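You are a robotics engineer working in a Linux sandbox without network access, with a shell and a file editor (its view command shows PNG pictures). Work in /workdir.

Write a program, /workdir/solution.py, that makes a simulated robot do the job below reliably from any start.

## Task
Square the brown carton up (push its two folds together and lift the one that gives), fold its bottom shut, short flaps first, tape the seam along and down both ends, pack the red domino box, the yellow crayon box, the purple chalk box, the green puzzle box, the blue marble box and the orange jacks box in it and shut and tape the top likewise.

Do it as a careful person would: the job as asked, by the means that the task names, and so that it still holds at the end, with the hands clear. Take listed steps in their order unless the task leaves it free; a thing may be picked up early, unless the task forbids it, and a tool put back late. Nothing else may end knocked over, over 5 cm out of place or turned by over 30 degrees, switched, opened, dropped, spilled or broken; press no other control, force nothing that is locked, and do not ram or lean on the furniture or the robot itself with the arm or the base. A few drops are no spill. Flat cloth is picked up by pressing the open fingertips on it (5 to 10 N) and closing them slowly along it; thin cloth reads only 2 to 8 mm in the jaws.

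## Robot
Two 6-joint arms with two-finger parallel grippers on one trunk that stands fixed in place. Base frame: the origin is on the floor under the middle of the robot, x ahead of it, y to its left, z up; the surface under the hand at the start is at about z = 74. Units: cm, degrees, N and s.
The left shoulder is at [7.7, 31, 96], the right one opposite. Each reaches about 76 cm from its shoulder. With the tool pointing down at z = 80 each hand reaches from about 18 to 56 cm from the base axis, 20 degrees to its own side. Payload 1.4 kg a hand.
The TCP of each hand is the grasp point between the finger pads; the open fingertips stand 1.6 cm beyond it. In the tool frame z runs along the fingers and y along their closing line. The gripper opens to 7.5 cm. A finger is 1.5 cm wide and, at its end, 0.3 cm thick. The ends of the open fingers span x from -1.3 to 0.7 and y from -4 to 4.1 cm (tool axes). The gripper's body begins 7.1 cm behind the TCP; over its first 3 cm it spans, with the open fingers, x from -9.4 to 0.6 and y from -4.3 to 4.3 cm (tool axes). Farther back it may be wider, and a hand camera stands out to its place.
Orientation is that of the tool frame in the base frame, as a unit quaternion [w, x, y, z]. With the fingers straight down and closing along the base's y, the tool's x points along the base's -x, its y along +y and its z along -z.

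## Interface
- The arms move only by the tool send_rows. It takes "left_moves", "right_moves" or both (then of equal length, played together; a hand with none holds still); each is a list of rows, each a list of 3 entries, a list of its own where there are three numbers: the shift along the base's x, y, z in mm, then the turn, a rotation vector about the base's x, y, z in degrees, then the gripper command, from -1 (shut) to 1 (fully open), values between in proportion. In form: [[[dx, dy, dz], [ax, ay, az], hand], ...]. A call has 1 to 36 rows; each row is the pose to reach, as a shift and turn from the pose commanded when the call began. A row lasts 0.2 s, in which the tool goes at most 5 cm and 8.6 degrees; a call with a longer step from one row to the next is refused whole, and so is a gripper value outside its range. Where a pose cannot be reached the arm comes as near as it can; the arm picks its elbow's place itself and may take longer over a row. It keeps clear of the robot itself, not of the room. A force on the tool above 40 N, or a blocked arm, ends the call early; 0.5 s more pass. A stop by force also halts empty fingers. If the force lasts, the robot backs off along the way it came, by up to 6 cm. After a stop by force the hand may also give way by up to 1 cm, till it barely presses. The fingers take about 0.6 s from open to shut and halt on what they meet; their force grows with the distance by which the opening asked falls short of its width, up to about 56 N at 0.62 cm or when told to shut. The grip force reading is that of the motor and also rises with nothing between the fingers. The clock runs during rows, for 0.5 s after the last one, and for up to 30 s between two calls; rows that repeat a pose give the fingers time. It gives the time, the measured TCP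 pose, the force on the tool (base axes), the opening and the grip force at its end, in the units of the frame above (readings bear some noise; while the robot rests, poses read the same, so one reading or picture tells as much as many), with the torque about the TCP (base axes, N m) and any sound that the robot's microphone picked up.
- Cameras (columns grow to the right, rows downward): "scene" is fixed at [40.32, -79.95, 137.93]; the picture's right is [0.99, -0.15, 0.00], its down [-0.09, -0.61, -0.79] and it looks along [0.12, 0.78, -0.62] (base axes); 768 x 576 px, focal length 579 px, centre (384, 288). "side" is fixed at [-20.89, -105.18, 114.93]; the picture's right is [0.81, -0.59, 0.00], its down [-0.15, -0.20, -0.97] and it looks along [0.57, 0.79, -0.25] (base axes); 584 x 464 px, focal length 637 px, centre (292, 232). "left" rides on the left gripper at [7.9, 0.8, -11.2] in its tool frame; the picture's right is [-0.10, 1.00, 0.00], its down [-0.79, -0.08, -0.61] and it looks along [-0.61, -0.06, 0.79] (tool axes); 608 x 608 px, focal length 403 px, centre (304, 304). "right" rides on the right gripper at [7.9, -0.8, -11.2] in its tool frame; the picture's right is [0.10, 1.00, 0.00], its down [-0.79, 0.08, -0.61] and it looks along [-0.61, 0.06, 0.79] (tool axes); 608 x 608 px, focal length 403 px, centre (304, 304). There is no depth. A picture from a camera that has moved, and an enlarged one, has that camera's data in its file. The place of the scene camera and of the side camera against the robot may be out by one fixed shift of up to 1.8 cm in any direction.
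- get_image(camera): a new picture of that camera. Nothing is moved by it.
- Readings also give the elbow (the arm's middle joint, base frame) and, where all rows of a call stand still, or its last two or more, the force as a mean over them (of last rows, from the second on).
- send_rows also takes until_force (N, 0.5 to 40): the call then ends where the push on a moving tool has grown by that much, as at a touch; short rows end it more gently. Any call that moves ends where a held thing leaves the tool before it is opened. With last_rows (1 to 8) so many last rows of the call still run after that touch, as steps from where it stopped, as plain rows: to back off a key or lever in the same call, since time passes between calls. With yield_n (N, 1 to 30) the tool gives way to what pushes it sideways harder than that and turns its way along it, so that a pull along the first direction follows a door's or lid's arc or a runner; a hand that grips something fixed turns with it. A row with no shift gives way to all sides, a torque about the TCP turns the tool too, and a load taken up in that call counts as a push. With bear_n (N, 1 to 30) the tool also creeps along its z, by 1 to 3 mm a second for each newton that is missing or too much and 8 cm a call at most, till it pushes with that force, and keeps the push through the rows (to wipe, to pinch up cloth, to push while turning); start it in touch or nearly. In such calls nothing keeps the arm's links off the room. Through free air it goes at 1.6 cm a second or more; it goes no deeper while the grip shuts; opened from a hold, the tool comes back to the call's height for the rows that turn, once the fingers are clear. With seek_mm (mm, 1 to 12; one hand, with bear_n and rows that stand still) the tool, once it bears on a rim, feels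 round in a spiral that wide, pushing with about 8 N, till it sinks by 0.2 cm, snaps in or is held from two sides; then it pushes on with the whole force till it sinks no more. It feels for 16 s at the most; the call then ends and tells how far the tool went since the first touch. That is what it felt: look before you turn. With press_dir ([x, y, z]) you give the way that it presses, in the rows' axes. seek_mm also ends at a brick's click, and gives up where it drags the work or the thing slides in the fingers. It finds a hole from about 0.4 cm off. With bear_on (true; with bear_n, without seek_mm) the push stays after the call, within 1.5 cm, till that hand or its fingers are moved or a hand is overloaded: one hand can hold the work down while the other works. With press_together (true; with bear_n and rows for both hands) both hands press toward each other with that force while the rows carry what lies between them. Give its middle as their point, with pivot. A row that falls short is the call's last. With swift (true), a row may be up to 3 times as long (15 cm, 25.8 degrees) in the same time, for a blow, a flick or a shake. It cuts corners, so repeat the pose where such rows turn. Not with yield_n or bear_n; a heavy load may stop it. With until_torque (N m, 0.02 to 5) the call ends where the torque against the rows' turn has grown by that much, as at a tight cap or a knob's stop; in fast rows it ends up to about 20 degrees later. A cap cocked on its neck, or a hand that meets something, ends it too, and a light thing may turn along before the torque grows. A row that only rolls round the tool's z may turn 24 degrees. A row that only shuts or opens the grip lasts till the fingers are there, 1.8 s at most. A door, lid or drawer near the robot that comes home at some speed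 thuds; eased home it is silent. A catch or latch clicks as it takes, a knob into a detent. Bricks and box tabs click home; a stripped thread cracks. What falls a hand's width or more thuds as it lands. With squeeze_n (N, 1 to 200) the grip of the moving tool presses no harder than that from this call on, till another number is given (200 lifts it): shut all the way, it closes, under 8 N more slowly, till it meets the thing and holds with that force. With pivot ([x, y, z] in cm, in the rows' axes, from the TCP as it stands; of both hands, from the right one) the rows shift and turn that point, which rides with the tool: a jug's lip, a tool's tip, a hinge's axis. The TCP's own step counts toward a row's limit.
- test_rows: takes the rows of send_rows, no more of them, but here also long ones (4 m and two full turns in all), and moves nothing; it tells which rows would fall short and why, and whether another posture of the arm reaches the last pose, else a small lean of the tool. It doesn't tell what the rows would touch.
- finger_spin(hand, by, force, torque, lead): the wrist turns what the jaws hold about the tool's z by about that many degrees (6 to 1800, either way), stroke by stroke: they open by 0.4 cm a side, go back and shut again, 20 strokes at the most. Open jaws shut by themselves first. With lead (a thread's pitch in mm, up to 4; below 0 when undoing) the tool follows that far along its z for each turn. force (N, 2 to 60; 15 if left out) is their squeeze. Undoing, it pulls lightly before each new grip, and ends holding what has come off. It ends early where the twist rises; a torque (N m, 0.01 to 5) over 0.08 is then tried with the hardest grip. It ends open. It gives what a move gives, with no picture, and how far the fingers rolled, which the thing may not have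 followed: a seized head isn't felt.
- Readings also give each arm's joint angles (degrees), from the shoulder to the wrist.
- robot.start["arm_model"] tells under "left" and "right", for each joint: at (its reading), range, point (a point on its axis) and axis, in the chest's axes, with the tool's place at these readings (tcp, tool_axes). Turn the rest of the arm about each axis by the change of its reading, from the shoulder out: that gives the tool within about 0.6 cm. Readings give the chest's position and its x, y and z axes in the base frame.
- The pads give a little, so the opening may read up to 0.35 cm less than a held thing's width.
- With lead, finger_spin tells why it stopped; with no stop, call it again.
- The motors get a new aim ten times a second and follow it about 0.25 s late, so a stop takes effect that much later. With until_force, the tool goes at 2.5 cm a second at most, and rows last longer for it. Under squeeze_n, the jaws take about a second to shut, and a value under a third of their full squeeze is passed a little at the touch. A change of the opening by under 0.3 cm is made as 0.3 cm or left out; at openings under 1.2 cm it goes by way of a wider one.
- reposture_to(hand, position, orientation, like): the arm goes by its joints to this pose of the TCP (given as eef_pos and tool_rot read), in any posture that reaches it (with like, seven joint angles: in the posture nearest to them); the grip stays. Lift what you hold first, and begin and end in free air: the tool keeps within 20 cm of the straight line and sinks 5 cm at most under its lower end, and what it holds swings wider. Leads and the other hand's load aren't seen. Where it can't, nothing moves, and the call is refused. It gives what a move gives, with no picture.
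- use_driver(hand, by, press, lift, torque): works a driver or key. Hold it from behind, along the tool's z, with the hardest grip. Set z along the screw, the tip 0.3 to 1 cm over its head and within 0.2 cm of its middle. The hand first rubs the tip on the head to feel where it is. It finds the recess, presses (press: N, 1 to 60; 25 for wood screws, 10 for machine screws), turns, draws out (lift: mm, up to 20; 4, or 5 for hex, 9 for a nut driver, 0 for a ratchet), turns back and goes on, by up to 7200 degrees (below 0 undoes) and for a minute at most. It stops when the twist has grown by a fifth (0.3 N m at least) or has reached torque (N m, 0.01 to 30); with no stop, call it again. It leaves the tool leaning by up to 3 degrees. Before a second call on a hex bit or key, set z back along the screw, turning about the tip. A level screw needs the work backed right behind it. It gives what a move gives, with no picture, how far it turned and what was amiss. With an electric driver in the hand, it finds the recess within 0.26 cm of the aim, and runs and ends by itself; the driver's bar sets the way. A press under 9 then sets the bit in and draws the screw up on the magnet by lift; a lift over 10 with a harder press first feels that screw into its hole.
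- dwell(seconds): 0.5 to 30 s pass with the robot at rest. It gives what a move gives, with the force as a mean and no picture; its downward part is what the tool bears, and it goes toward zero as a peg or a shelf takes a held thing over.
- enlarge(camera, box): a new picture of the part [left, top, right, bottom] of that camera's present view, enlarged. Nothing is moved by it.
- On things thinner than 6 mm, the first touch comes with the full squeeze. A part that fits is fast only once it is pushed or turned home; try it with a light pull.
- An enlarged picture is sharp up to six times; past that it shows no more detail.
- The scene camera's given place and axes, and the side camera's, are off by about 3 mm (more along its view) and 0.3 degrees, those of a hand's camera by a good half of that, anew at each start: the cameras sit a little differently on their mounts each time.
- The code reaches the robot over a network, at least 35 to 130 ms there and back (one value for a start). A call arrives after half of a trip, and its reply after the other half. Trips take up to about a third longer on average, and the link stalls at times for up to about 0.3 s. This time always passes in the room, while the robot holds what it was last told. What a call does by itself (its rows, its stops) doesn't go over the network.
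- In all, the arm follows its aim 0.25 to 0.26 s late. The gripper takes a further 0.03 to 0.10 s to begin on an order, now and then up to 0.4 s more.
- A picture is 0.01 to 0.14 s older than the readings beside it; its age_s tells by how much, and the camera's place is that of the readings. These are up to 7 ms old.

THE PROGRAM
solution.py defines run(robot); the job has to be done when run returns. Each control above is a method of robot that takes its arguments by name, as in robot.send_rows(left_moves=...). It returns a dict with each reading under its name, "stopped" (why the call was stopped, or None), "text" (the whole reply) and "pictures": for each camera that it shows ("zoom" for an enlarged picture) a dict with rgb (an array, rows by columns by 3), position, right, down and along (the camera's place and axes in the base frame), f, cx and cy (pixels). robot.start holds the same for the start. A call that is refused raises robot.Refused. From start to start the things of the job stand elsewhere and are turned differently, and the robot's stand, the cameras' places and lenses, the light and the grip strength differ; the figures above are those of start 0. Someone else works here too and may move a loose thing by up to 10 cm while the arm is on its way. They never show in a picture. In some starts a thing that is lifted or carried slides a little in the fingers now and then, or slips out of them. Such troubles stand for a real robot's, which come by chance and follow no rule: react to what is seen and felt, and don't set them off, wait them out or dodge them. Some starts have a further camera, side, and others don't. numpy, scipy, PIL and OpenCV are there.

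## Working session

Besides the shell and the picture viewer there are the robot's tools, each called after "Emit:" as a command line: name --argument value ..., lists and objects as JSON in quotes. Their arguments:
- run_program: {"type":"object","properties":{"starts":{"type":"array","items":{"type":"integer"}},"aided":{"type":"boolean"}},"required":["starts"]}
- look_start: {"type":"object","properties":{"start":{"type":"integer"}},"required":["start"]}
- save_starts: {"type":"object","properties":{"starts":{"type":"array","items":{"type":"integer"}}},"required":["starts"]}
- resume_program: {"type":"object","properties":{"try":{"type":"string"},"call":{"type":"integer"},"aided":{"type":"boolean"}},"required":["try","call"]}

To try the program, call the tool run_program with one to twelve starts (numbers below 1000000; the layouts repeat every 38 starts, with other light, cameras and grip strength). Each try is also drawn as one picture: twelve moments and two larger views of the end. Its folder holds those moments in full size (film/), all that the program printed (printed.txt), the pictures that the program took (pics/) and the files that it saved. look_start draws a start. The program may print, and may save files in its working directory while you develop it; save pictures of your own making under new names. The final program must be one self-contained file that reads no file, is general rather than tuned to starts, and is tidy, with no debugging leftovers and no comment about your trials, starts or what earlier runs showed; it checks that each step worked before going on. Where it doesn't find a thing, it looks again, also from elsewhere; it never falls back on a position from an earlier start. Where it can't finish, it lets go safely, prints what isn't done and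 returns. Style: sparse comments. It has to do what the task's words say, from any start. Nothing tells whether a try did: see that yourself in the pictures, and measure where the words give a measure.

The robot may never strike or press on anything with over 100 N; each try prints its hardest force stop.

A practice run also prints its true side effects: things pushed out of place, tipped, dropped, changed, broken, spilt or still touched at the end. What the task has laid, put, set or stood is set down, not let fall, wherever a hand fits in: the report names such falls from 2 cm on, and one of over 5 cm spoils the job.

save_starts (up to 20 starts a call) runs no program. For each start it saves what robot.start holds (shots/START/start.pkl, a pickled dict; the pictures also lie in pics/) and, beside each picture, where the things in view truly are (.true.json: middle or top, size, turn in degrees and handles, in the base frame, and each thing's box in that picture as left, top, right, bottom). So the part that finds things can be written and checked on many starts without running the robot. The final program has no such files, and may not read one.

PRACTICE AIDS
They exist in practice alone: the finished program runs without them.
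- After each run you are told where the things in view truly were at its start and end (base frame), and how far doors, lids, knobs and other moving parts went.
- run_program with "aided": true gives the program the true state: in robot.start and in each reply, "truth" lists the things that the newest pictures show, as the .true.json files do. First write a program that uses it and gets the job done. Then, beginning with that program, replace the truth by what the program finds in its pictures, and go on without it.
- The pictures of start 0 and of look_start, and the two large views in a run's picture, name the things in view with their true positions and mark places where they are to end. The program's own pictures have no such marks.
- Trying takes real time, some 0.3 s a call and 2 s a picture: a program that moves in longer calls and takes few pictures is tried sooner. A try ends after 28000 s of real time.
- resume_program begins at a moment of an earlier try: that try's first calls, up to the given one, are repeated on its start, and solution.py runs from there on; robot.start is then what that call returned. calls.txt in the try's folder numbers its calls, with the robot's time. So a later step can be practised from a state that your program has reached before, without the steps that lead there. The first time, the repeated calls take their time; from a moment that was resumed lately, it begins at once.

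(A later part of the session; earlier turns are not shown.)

View /workdir/pics/m1.png

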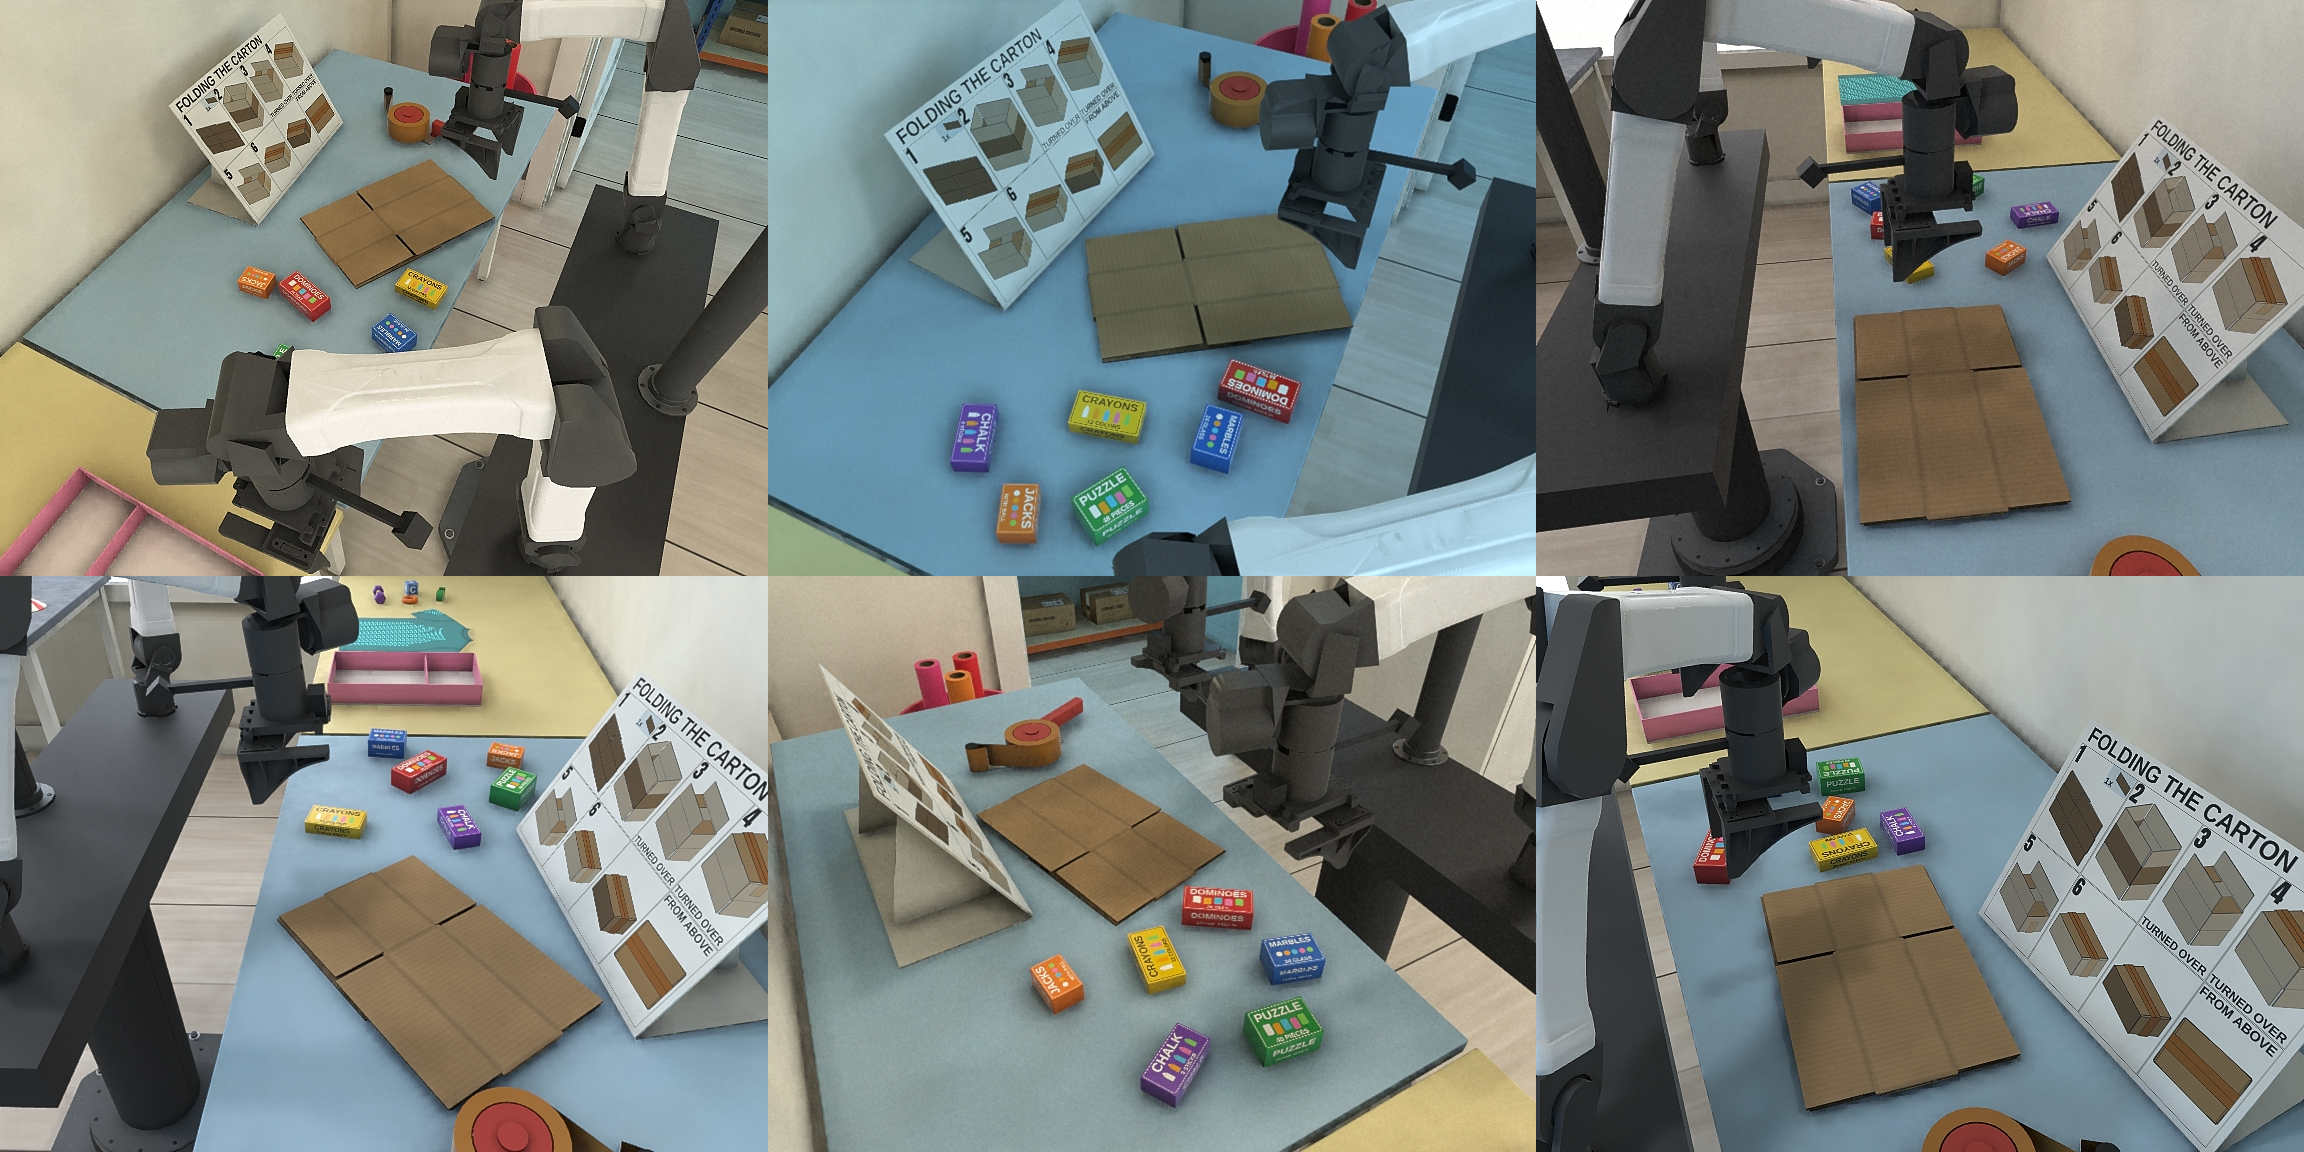

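```bash
cd /workdir; python3 -c "
import json,glob,pickle
names=set()
for s in range(38):
    T={}
    for f in glob.glob(f'shots/{s}/pics/*.true.json'):
        for t in json.load(open(f))['things']:
            T.setdefault(t['name'],t)
    for k in T:
        if k not in names: 
            names.add(k)
            if s>0: print('NEW',s,T[k])
    c=T.get('brown carton',{})
    d=pickle.load(open(f'shots/{s}/start.pkl','rb'))
    print(s,c.get('centre'),c.get('size'),c.get('yaw'),[ (k,T[k].get('centre'),T[k].get('yaw')) for k in T if 'tape' in k], 'side' in d['pictures'], d['pictures']['scene']['position'], T.get('pink gift tray',{}).get('centre'), T.get('pink gift tray',{}).get('yaw'))
"
```

```text
0 [49.4, -17.4, 74.2] [22.0, 9.1, 0.4] -98.0 [] True [ 40.32 -79.95 137.93] [50.0, 62.8, 76.5] -90.0
NEW 1 {'name': 'brown carton right wall', 'centre': [52.9, -31.9, 74.4], 'moves': 'turns', 'axis': [-0.96, -0.27, 0.0], 'pivot': [50.9, -24.6, 74.3], 'now': 2.0, 'shut_open': [90.0, 0.0], 'box': [389, 294, 413, 310]}
1 [47.9, -14.0, 74.2] [22.0, 9.1, 0.4] -74.0 [] True [ 28.3  -70.23 146.23] None None
NEW 2 {'name': 'brown carton front top flap', 'centre': [49.5, -22.5, 74.2], 'handles': [[52.4, -22.8, 74.2]], 'moves': 'turns', 'axis': [-0.08, -1.0, 0.0], 'pivot': [45.7, -22.2, 74.2], 'now': 0.0, 'shut_open': [90.0, 0.0]}
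2 [41.1, -21.8, 74.2] [22.0, 9.1, 0.4] -95.0 [] True [-12.83  88.65 221.11] None None
3 [38.5, -9.5, 74.2] [22.0, 9.1, 0.4] -90.0 [] True [ 29.7  -74.26 138.44] None None
4 [45.7, -23.6, 74.2] [22.0, 9.1, 0.4] -68.0 [] True [  9.76  49.99 164.43] [45.0, 57.8, 76.5] -90.0
5 [41.2, -17.2, 74.2] [22.0, 9.1, 0.4] -67.0 [] True [  2.08 -67.84 140.76] None None
NEW 6 {'name': 'brown carton back top flap', 'centre': [57.0, -37.0, 75.1], 'handles': [[59.6, -38.5, 75.1]], 'moves': 'turns', 'axis': [0.51, 0.86, 0.0], 'pivot': [53.7, -35.1, 75.1], 'now': 0.0, 'shut_open': [90.0, 0.0], 'box': [324, 292, 374, 356]}
6 [57.4, -19.8, 74.2] [22.0, 9.1, 0.4] -120.0 [] True [ 17.04  57.57 161.82] None None
NEW 7 {'name': 'brown carton right top flap', 'centre': [45.5, -28.5, 74.4], 'handles': [[47.1, -31.0, 74.4]], 'moves': 'turns', 'axis': [-0.83, -0.55, 0.03], 'pivot': [43.4, -25.3, 74.4], 'now': -0.0, 'shut_open': [90.0, 0.0], 'box': [263, 324, 338, 354]}
7 None None None [] True [ 26.72  59.39 162.11] None None
8 [43.2, -19.4, 74.2] [22.0, 9.1, 0.4] -92.0 [] True [ 32.56 -80.91 135.64] None None
9 [48.2, -12.2, 74.2] [22.0, 9.1, 0.4] -53.0 [] True [ 48.76 -78.08 136.14] None None
10 [44.2, -12.1, 74.2] [22.0, 9.1, 0.4] -74.0 [] True [ 77.32  60.13 138.17] None None
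11 [42.6, -0.1, 74.2] [22.0, 9.1, 0.4] -96.0 [] True [ 19.65 -72.24 143.88] None None
12 [45.6, -27.3, 74.2] [22.0, 9.1, 0.4] -67.0 [] True [  -1.62 -140.2   187.16] [55.0, 52.8, 76.5] -90.0
13 [43.5, -9.5, 74.2] [22.0, 9.1, 0.4] -90.0 [] True [ 49.18  74.8  161.92] [45.0, 67.8, 76.5] -90.0
14 [34.5, -6.5, 74.2] [22.0, 9.1, 0.4] -81.0 [] True [ 17.76 -68.16 138.87] None None
15 [42.1, -15.7, 74.2] [22.0, 9.1, 0.4] -101.0 [] True [ -2.88 -95.02 162.29] [45.0, 62.8, 76.5] -90.0
16 None None None [] True [ 12.03 -74.06 148.26] [40.0, 62.8, 76.5] -90.0
17 [49.2, -17.6, 74.2] [22.0, 9.1, 0.4] -95.0 [] True [ 34.02 -76.46 139.46] None None
18 [54.0, -15.9, 74.2] [22.0, 9.1, 0.4] -116.0 [] True [ 30.98 -78.23 137.59] None None
19 [38.5, -14.5, 74.2] [22.0, 9.1, 0.4] -90.0 [] True [ 65.83  68.12 158.98] None None
20 [42.0, -14.9, 74.2] [22.0, 9.1, 0.4] -32.0 [] True [  9.81  46.76 168.66] None None
21 [48.5, -4.5, 74.2] [22.0, 9.1, 0.4] -90.0 [] True [ 22.72 -53.73 153.28] None None
22 [44.2, -18.0, 74.2] [22.0, 9.1, 0.4] -92.0 [] True [ 16.91 -65.14 147.29] None None
23 [51.9, -13.2, 74.2] [22.0, 9.1, 0.4] -72.0 [] True [ 14.54 -65.98 145.06] [50.0, 62.8, 76.5] -90.0
24 [51.5, -6.4, 74.2] [22.0, 9.1, 0.4] -112.0 [] True [ 36.01 -48.   160.44] None None
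25 [44.1, -17.1, 74.2] [22.0, 9.1, 0.4] -76.0 [] True [ 11.15  51.97 162.55] None None
26 [53.1, -24.1, 74.2] [22.0, 9.1, 0.4] -83.0 [] True [ 23.11  56.73 159.72] None None
27 [35.1, -14.1, 74.2] [22.0, 9.1, 0.4] -93.0 [] True [ 65.98  76.88 144.16] None None
28 [50.1, -8.5, 74.2] [22.0, 9.1, 0.4] -105.0 [] True [ 23.96  58.75 168.15] None None
29 [37.5, -14.9, 74.2] [22.0, 9.1, 0.4] -106.0 [] True [ 10.24 -60.23 157.24] None None
30 [38.4, -3.7, 74.2] [22.0, 9.1, 0.4] -40.0 [] True [ 24.73 -59.77 146.47] None None
31 [47.6, 16.1, 74.2] [22.0, 9.1, 0.4] -39.0 [] True [ 52.59 -33.02 154.01] None None
32 [42.2, -19.6, 74.2] [22.0, 9.1, 0.4] 3.0 [] True [ -3.62 103.77 217.08] None None
33 [41.8, -28.6, 74.2] [22.0, 9.1, 0.4] -60.0 [] True [  3.72  29.67 167.2 ] [50.0, 52.8, 76.5] -90.0
34 [43.6, -15.3, 74.2] [22.0, 9.1, 0.4] -93.0 [] True [  1.61 -67.76 131.18] None None
35 [46.8, -29.0, 74.2] [22.0, 9.1, 0.4] -109.0 [] True [ 15.64  52.17 161.84] [45.0, 52.8, 76.5] -90.0
36 [44.6, -26.9, 74.2] [22.0, 9.1, 0.4] -66.0 [] True [  9.73  37.67 165.42] None None
37 None None None [] True [ 28.9  -77.09 146.63] [50.0, 57.8, 76.5] -90.0
```

Emit:
look_start --start 10

```text
clock: 0.0
left_eef_pos: [34.7, 18.65, 95.24]
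left_tool_rot: [0.001, 0.003, 1.0, -0.006]
left_contact_force: [-0.8, 0.5, -0.4]
left_wrist_torque: [0.02, -0.01, 0.01]
left_gripper_width: 7.49
left_grasp_force: 0.1
left_joint angles: [18.6, 16.9, 0.0, 91.3, 71.4, 89.3, 18.3]
left_elbow: [15.21, 26.9, 121.3]
right_eef_pos: [31.07, -11.62, 98.59]
right_tool_rot: [-0.001, -0.006, 1.0, 0.006]
right_contact_force: [-0.4, -0.7, -1.1]
right_wrist_torque: [0.01, 0.01, 0.0]
right_gripper_width: 7.49
right_grasp_force: 0.0
right_joint angles: [31.7, 16.4, 0.0, 84.5, 78.8, 89.3, 31.0]
right_elbow: [14.0, -25.01, 121.28]
chest position: [-0.0, 0.01, 96.0]
chest axes: [[1.0, -0.0004, 0.0], [0.0004, 1.0, 0.0], [0.0, 0.0, 1.0]]
pictures: runs/003_start10/pics/000_scene.png, runs/003_start10/pics/000_right.png, runs/003_start10/pics/000_left.png, runs/003_start10/pics/000_side.png
```

View /workdir/runs/003_start10/pics/000_scene.png

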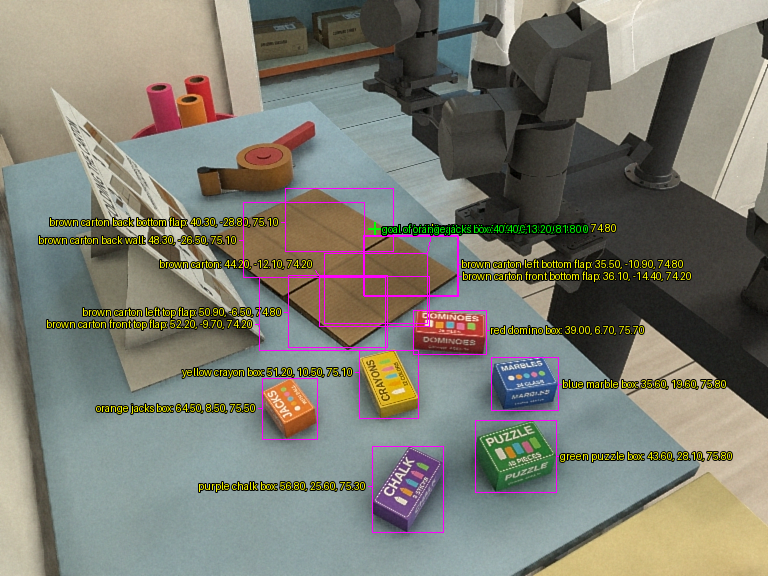

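```bash
cd /workdir; mkdir -p dev; cat > dev/topview.py <<'E'
import pickle, numpy as np, cv2, sys
def proj(p,P):
    d=np.asarray(P,float)-np.asarray(p['position'])
    z=d@np.asarray(p['along'])
    return np.stack([p['cx']+p['f']*(d@np.asarray(p['right']))/z, p['cy']+p['f']*(d@np.asarray(p['down']))/z],-1), z
def top(p,z=74,xr=(10,100),yr=(-90,60),res=0.25):
    xs=np.arange(xr[1],xr[0],-res); ys=np.arange(yr[1],yr[0],-res)
    X,Y=np.meshgrid(xs,ys,indexing='ij')
    uv,zz=proj(p,np.stack([X,Y,np.full_like(X,z)],-1))
    uv[zz<1]=-100
    return cv2.remap(p['rgb'],uv[...,0].astype(np.float32)-.5,uv[...,1].astype(np.float32)-.5,cv2.INTER_LINEAR)
if __name__=='__main__':
    for k,rng in enumerate([range(0,20),range(20,38)]):
        W=np.zeros((360*5,600*4,3),np.uint8)
        for i,s in enumerate(rng):
            d=pickle.load(open(f'shots/{s}/start.pkl','rb'))
            im=top(d['pictures']['scene'])
            for x in range(20,100,20):
                cv2.line(im,(0,int((100-x)*4)),(600,int((100-x)*4)),(255,255,0),1)
            for y in range(-80,60,20):
                cv2.line(im,(int((60-y)*4),0),(int((60-y)*4),360),(255,255,0) if y else (255,0,0),1)
            cv2.putText(im,str(s),(5,25),0,1,(255,0,0),2)
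            W[(i//4)*360:(i//4+1)*360,(i%4)*600:(i%4+1)*600]=im
        cv2.imwrite(f'pics/top{k}.png',W[...,::-1])
E
python3 dev/topview.py
```

```text
(no output)
```

View /workdir/pics/top0.png

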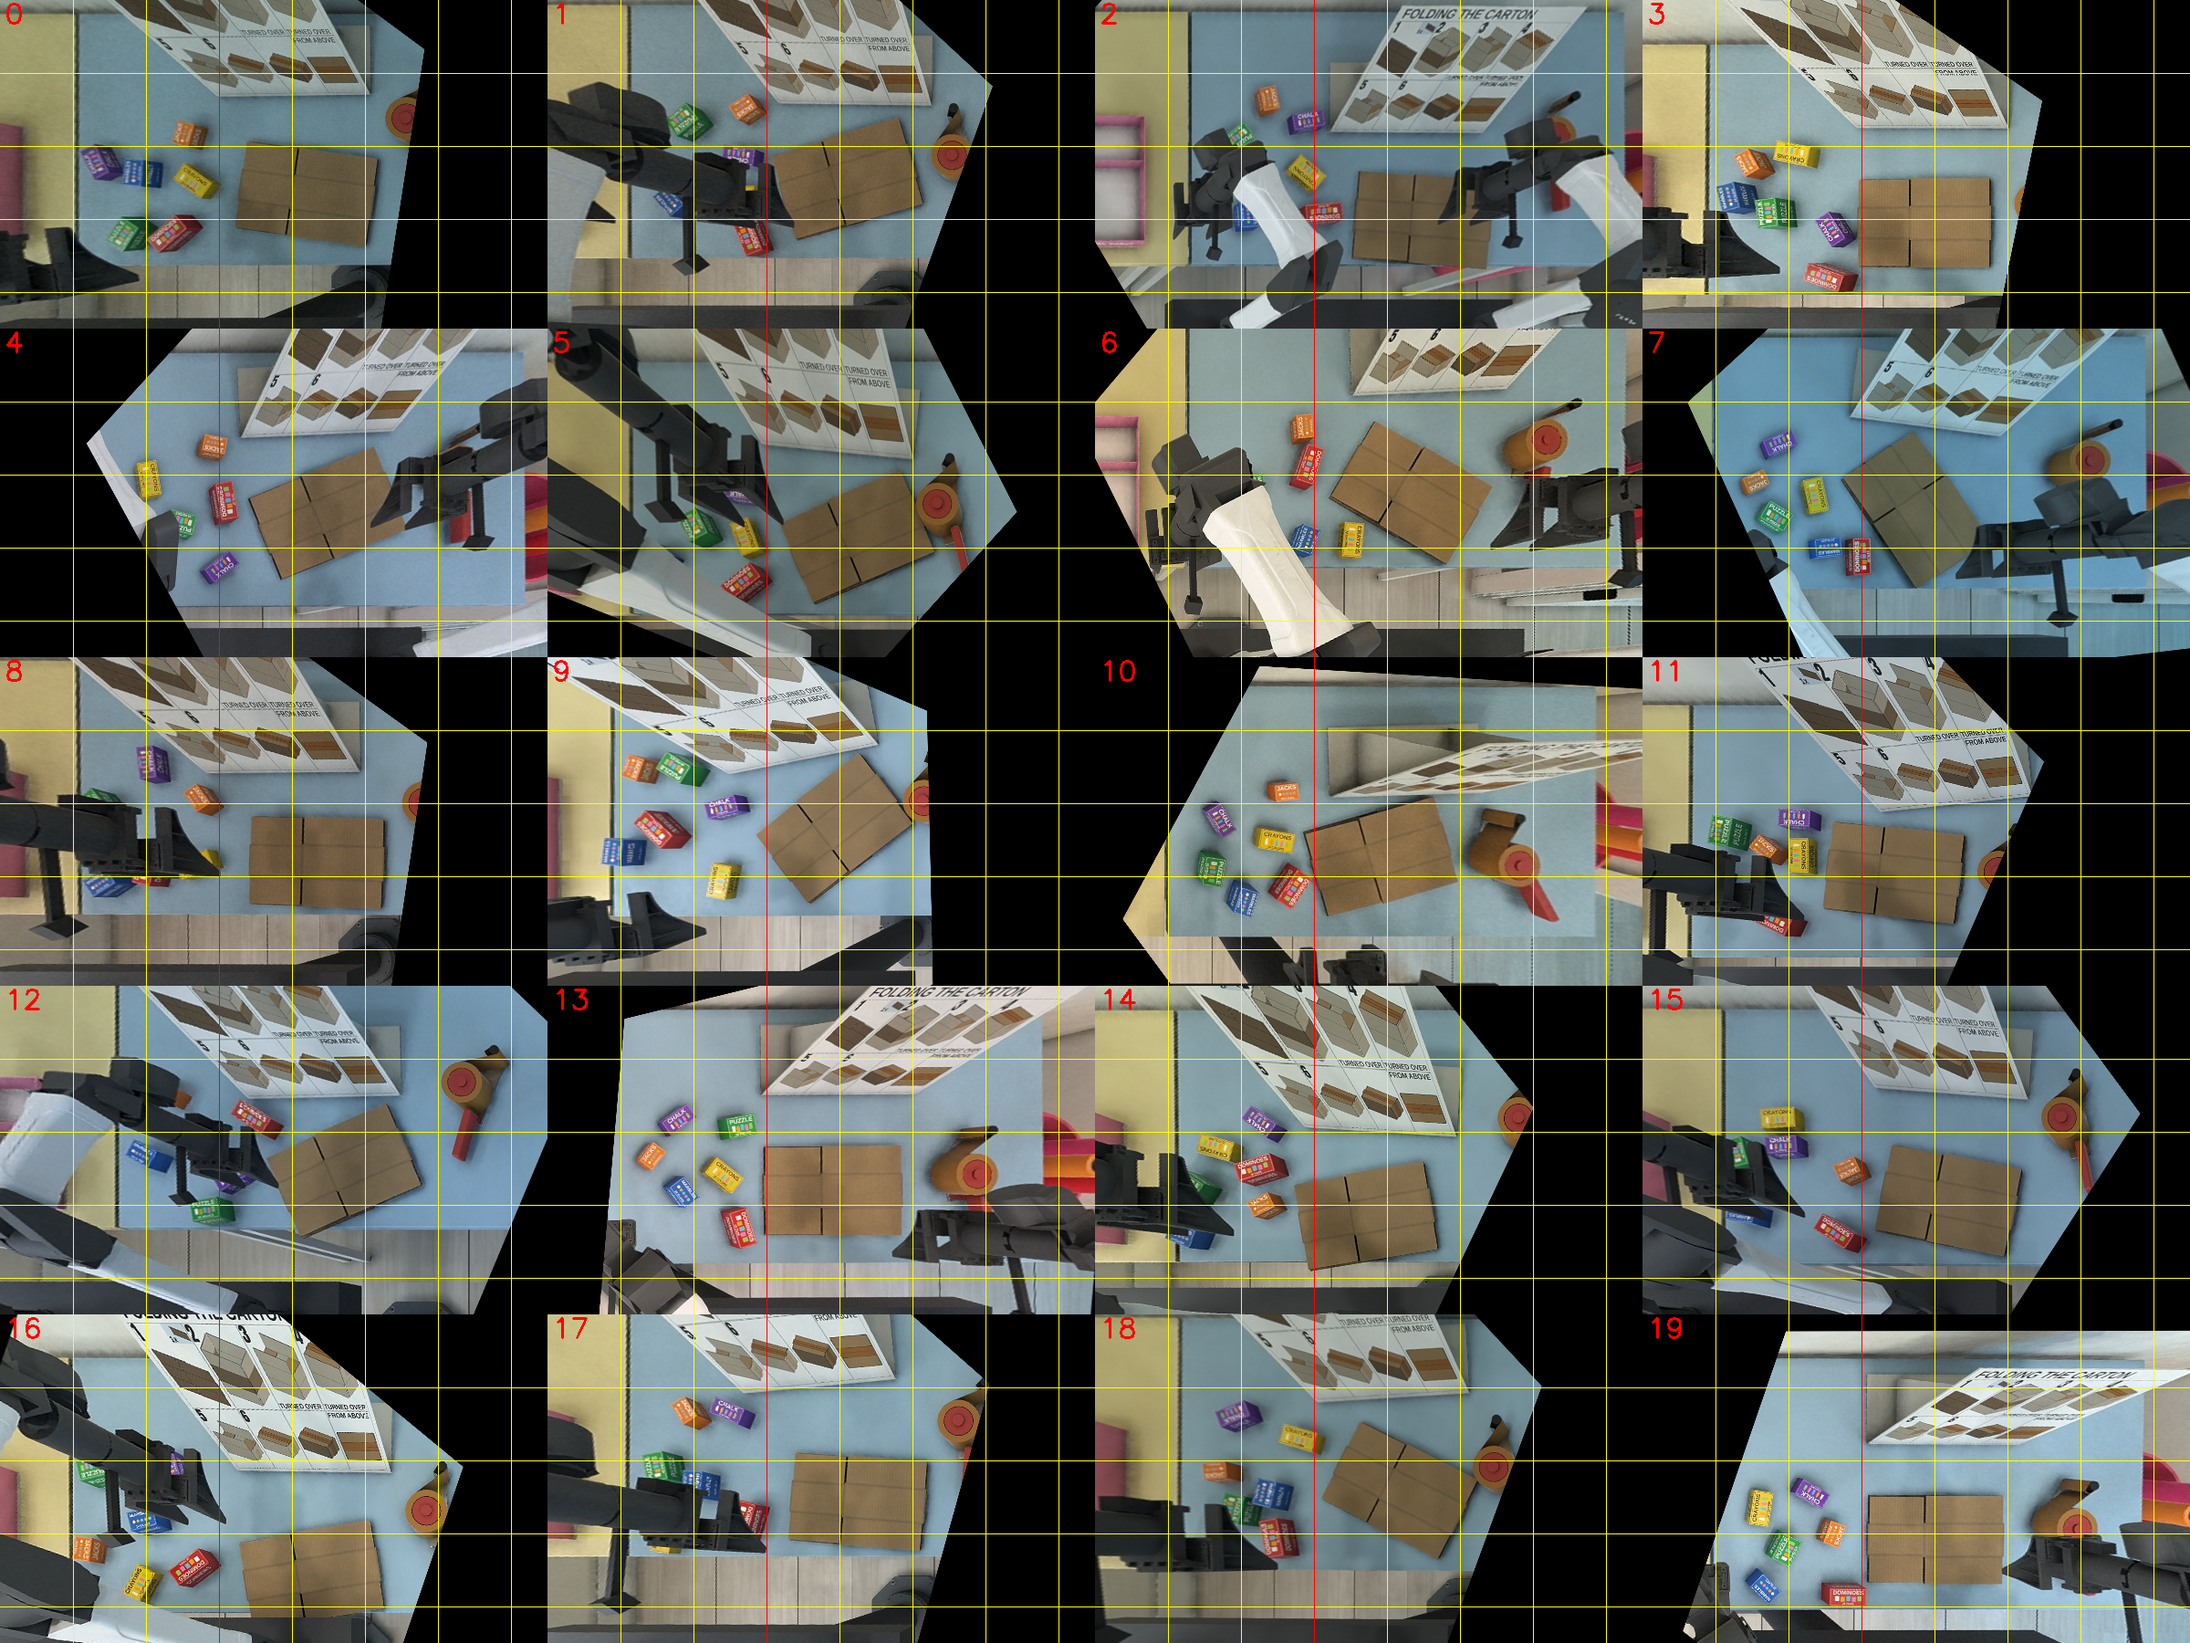

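View /workdir/pics/top1.png

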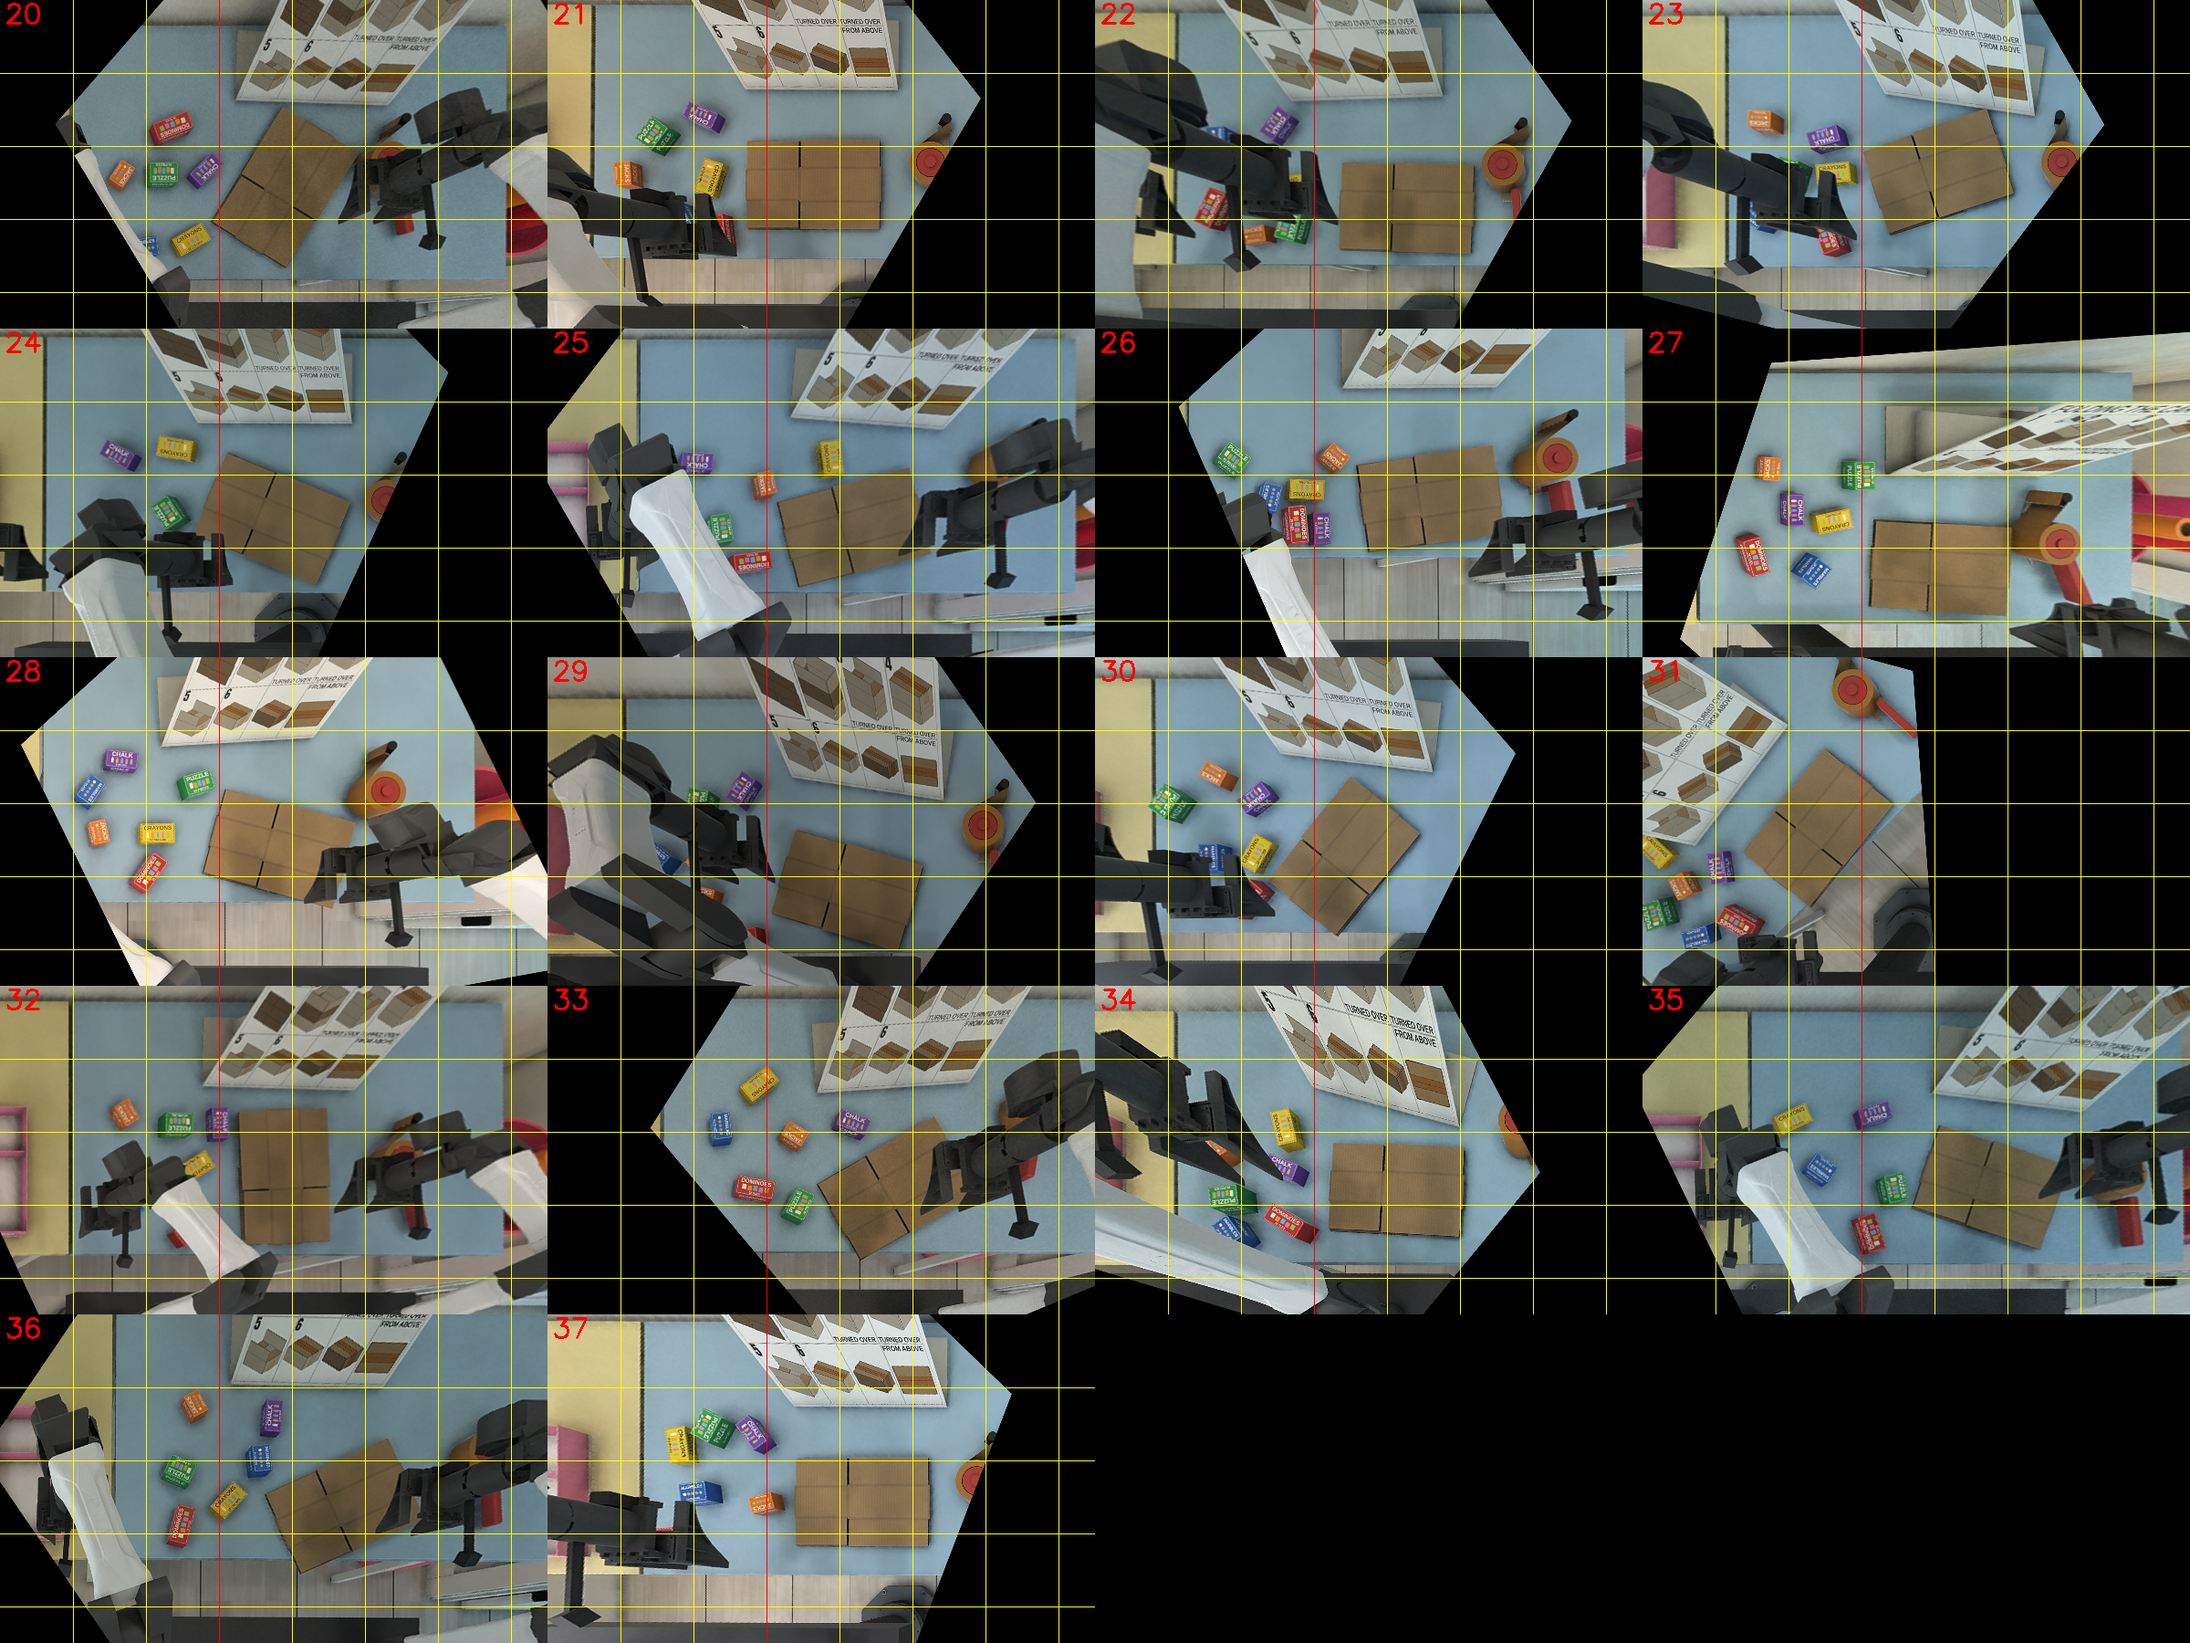

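```bash
cd /workdir; cat > solution.py <<'E'
import numpy as np, time, sys, os
from PIL import Image
def run(robot):
    print([a for a in dir(robot) if not a.startswith('_')])
    print(robot.start.keys())
    for t in robot.start.get('truth',[]): print(t)
    for cam,box in [('scene',[490,140,768,480]),('scene',[530,150,680,300]),('scene',[620,230,768,380]),('scene',[490,230,640,380]),('scene',[540,310,690,460]),('side',[370,130,580,310]),('side',[460,280,584,400]),('scene',[170,0,340,250]),('side',[150,20,300,190])]:
        t=time.time()
        r=robot.enlarge(camera=cam,box=box)
        print(cam,box,time.time()-t,r['text'],{k:(v if k!='rgb' else v.shape) for k,v in r['pictures']['zoom'].items()})
    r=robot.send_rows(right_moves=[[[0,-30*i,5*i],[0,0,0],1] for i in range(1,15)])
    print(r['text'], r.keys(), r['pictures'].keys())
    r=robot.get_image(camera='right')
    print(r['text'], r.keys(), r['pictures'].keys())
    print(robot.test_rows(right_moves=[[[600,-30,5],[0,0,0],1]]))
    r=robot.send_rows(right_moves=[[[10*i,0,0],[0,0,0],1] for i in range(1,15)])
    r=robot.get_image(camera='right')
    for t in r.get('truth',[]): print(t)
E
```

```text
(no output)
```

Emit:
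run_program --starts '[0]' --aided true

```text
start 0: the program ran to its end; ended at 4 s after 14 calls; force stops 0; side effects: none; picture: runs/004_start0/film.png
truly, at the start (base frame, cm): brown carton middle [49.4, -17.4, 74.2], turned -98.0 degrees; red domino box middle [37.5, 9.6, 75.7], turned -49.0 degrees; brown carton inside top [45.4, -16.8, 81.8], turned -98.0 degrees; yellow crayon box middle [51.6, 4.5, 75.1], turned -126.0 degrees; purple chalk box middle [56.7, 30.0, 75.3], turned 27.0 degrees; green puzzle box middle [37.5, 21.0, 75.8], turned -34.0 degrees; blue marble box middle [53.7, 18.2, 75.8], turned -5.0 degrees; orange jacks box middle [64.0, 5.9, 75.5], turned -16.0 degrees; brown carton left bottom flap middle [41.9, -12.7, 74.8], turned to 0.0 degrees (shut 90.0, open 0.0); brown carton front bottom flap middle [41.1, -16.2, 74.2], turned to 0.0 degrees (shut 90.0, open 0.0); brown carton left wall middle [49.9, -13.9, 74.8], turned to 2.0 degrees (shut 90.0, open 0.0); brown carton back bottom flap middle [38.9, -31.0, 75.1], turned to 0.0 degrees (shut 90.0, open 0.0); brown carton right bottom flap middle [38.8, -34.5, 74.4], turned to -0.0 degrees (shut 90.0, open 0.0); brown carton back wall middle [47.2, -32.2, 75.1], turned to 178.0 degrees (shut 90.0, open 0.0); brown carton left top flap middle [57.8, -15.0, 74.8], turned to 0.0 degrees (shut 90.0, open 0.0); pink gift tray middle [50.0, 62.8, 76.5], turned -90.0 degrees
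truly, at the end (base frame, cm): red domino box middle [37.5, 9.6, 75.7], turned -49.0 degrees; brown carton inside top [45.4, -16.8, 81.8], turned -98.0 degrees; yellow crayon box middle [51.6, 4.5, 75.1], turned -126.0 degrees; purple chalk box middle [56.7, 30.0, 75.3], turned 27.0 degrees; green puzzle box middle [37.5, 21.0, 75.8], turned -34.0 degrees; blue marble box middle [53.7, 18.2, 75.8], turned -5.0 degrees; orange jacks box middle [64.0, 5.9, 75.5], turned -16.0 degrees; brown carton back bottom flap middle [38.9, -31.0, 75.1], turned to 0.0 degrees (shut 90.0, open 0.0); brown carton right bottom flap middle [38.8, -34.5, 74.4], turned to -0.0 degrees (shut 90.0, open 0.0); brown carton back wall middle [47.2, -32.2, 75.1], turned to 178.0 degrees (shut 90.0, open 0.0); brown carton right wall middle [46.7, -35.7, 74.4], turned to 2.0 degrees (shut 90.0, open 0.0); brown carton right top flap middle [54.6, -36.8, 74.4], turned to -0.0 degrees (shut 90.0, open 0.0); brown carton back top flap middle [55.5, -33.4, 75.1], turned to 0.0 degrees (shut 90.0, open 0.0); brown carton front bottom flap middle [41.1, -16.2, 74.2], turned to 0.0 degrees (shut 90.0, open 0.0); pink gift tray middle [50.0, 62.8, 76.5], turned -90.0 degrees; brown carton left bottom flap middle [41.9, -12.7, 74.8], turned to 0.0 degrees (shut 90.0, open 0.0)
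truly, parts that move: brown carton left bottom flap turns from 90 (shut) to 0 (open) degrees: 0 at the start, 0 to 0 on the way, 0 at the end; brown carton front bottom flap turns from 90 (shut) to 0 (open) degrees: 0 at the start, 0 to 0 on the way, 0 at the end; brown carton left wall turns from 90 (shut) to 0 (open) degrees: 2 at the start, 2 to 2 on the way, 2 at the end; brown carton back bottom flap turns from 90 (shut) to 0 (open) degrees: 0 at the start, 0 to 0 on the way, 0 at the end; brown carton right bottom flap turns from 90 (shut) to 0 (open) degrees: -0 at the start, -0 to -0 on the way, -0 at the end; brown carton back wall turns from 90 (shut) to 0 (open) degrees: 178 at the start, 178 to 178 on the way, 178 at the end; brown carton left top flap turns from 90 (shut) to 0 (open) degrees: 0 at the start, 0 to 0 on the way, 0 at the end; brown carton right wall turns from 90 (shut) to 0 (open) degrees: 2 at the start, 2 to 2 on the way, 2 at the end
ellow crayon box', 'centre': [51.6, 4.5, 75.1], 'size': [9.2, 5.2, 2.2], 'yaw': -126.0, 'tilt': 0, 'foot_top_z': [74.0, 76.2]}
{'name': 'purple chalk box', 'centre': [56.7, 30.0, 75.3], 'size': [8.5, 4.5, 2.6], 'yaw': 27.0, 'tilt': 0, 'foot_top_z': [74.0, 76.6]}
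{'name': 'green puzzle box', 'centre': [37.5, 21.0, 75.8], 'size': [7.5, 5.5, 3.6], 'yaw': -34.0, 'tilt': 0, 'foot_top_z': [74.0, 77.6]}
{'name': 'blue marble box', 'centre': [53.7, 18.2, 75.8], 'size': [7.0, 5.0, 3.6], 'yaw': -5.0, 'tilt': 0, 'foot_top_z': [74.0, 77.6]}
{'name': 'orange jacks box', 'centre': [64.0, 5.9, 75.5], 'size': [6.2, 4.4, 3.0], 'yaw': -16.0, 'tilt': 0, 'foot_top_z': [74.0, 77.0]}
{'name': 'brown carton back bottom flap', 'centre': [38.9, -31.0, 75.1], 'handles': [[35.5, -34.1, 75.1]], 'moves': 'turns', 'axis': [-0.14, -0.99, 0.0], 'pivot': [42.7, -31.5, 75.1], 'now': 0.0, 'shut_open': [90.0, 0.0]}
{'name': 'brown carton right bottom flap', 'centre': [38.8, -34.5, 74.4], 'handles': [[36.2, -31.7, 74.4]], 'moves': 'turns', 'axis': [0.14, 0.99, -0.03], 'pivot': [42.6, -35.1, 74.4], 'now': -0.0, 'shut_open': [90.0, 0.0]}
{'name': 'brown carton back wall', 'centre': [47.2, -32.2, 75.1], 'moves': 'turns', 'axis': [-0.99, 0.14, 0.0], 'pivot': [45.7, -43.1, 74.9], 'now': 178.0, 'shut_open': [90.0, 0.0]}
{'name': 'brown carton right wall', 'centre': [46.7, -35.7, 74.4], 'moves': 'turns', 'axis': [-0.99, 0.14, 0.0], 'pivot': [47.8, -28.2, 74.3], 'now': 2.0, 'shut_open': [90.0, 0.0]}
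{'name': 'brown carton right top flap', 'centre': [54.6, -36.8, 74.4], 'handles': [[57.6, -37.2, 74.4]], 'moves': 'turns', 'axis': [-0.14, -0.99, 0.03], 'pivot': [50.9, -36.3, 74.4], 'now': -0.0, 'shut_open': [90.0, 0.0]}
{'name': 'brown carton back top flap', 'centre': [55.5, -33.4, 75.1], 'handles': [[58.5, -33.8, 75.1]], 'moves': 'turns', 'axis': [0.14, 0.99, 0.0], 'pivot': [51.7, -32.8, 75.1], 'now': 0.0, 'shut_open': [90.0, 0.0]}
{'name': 'brown carton front bottom flap', 'centre': [41.1, -16.2, 74.2], 'handles': [[38.6, -12.2, 74.2]], 'moves': 'turns', 'axis': [0.14, 0.99, 0.0], 'pivot': [44.8, -16.7, 74.2], 'now': 0.0, 'shut_open': [90.0, 0.0]}
{'name': 'pink gift tray', 'centre': [50.0, 62.8, 76.5], 'size': [19.0, 33.6, 5.0], 'yaw': -90.0, 'tilt': 0, 'foot_top_z': [74.0, 79.0]}
{'name': 'brown carton left bottom flap', 'centre': [41.9, -12.7, 74.8], 'handles': [[38.7, -14.7, 74.9]], 'moves': 'turns', 'axis': [-0.14, -0.99, 0.03], 'pivot': [45.7, -13.3, 74.8], 'now': 0.0, 'shut_open': [90.0, 0.0]}
```

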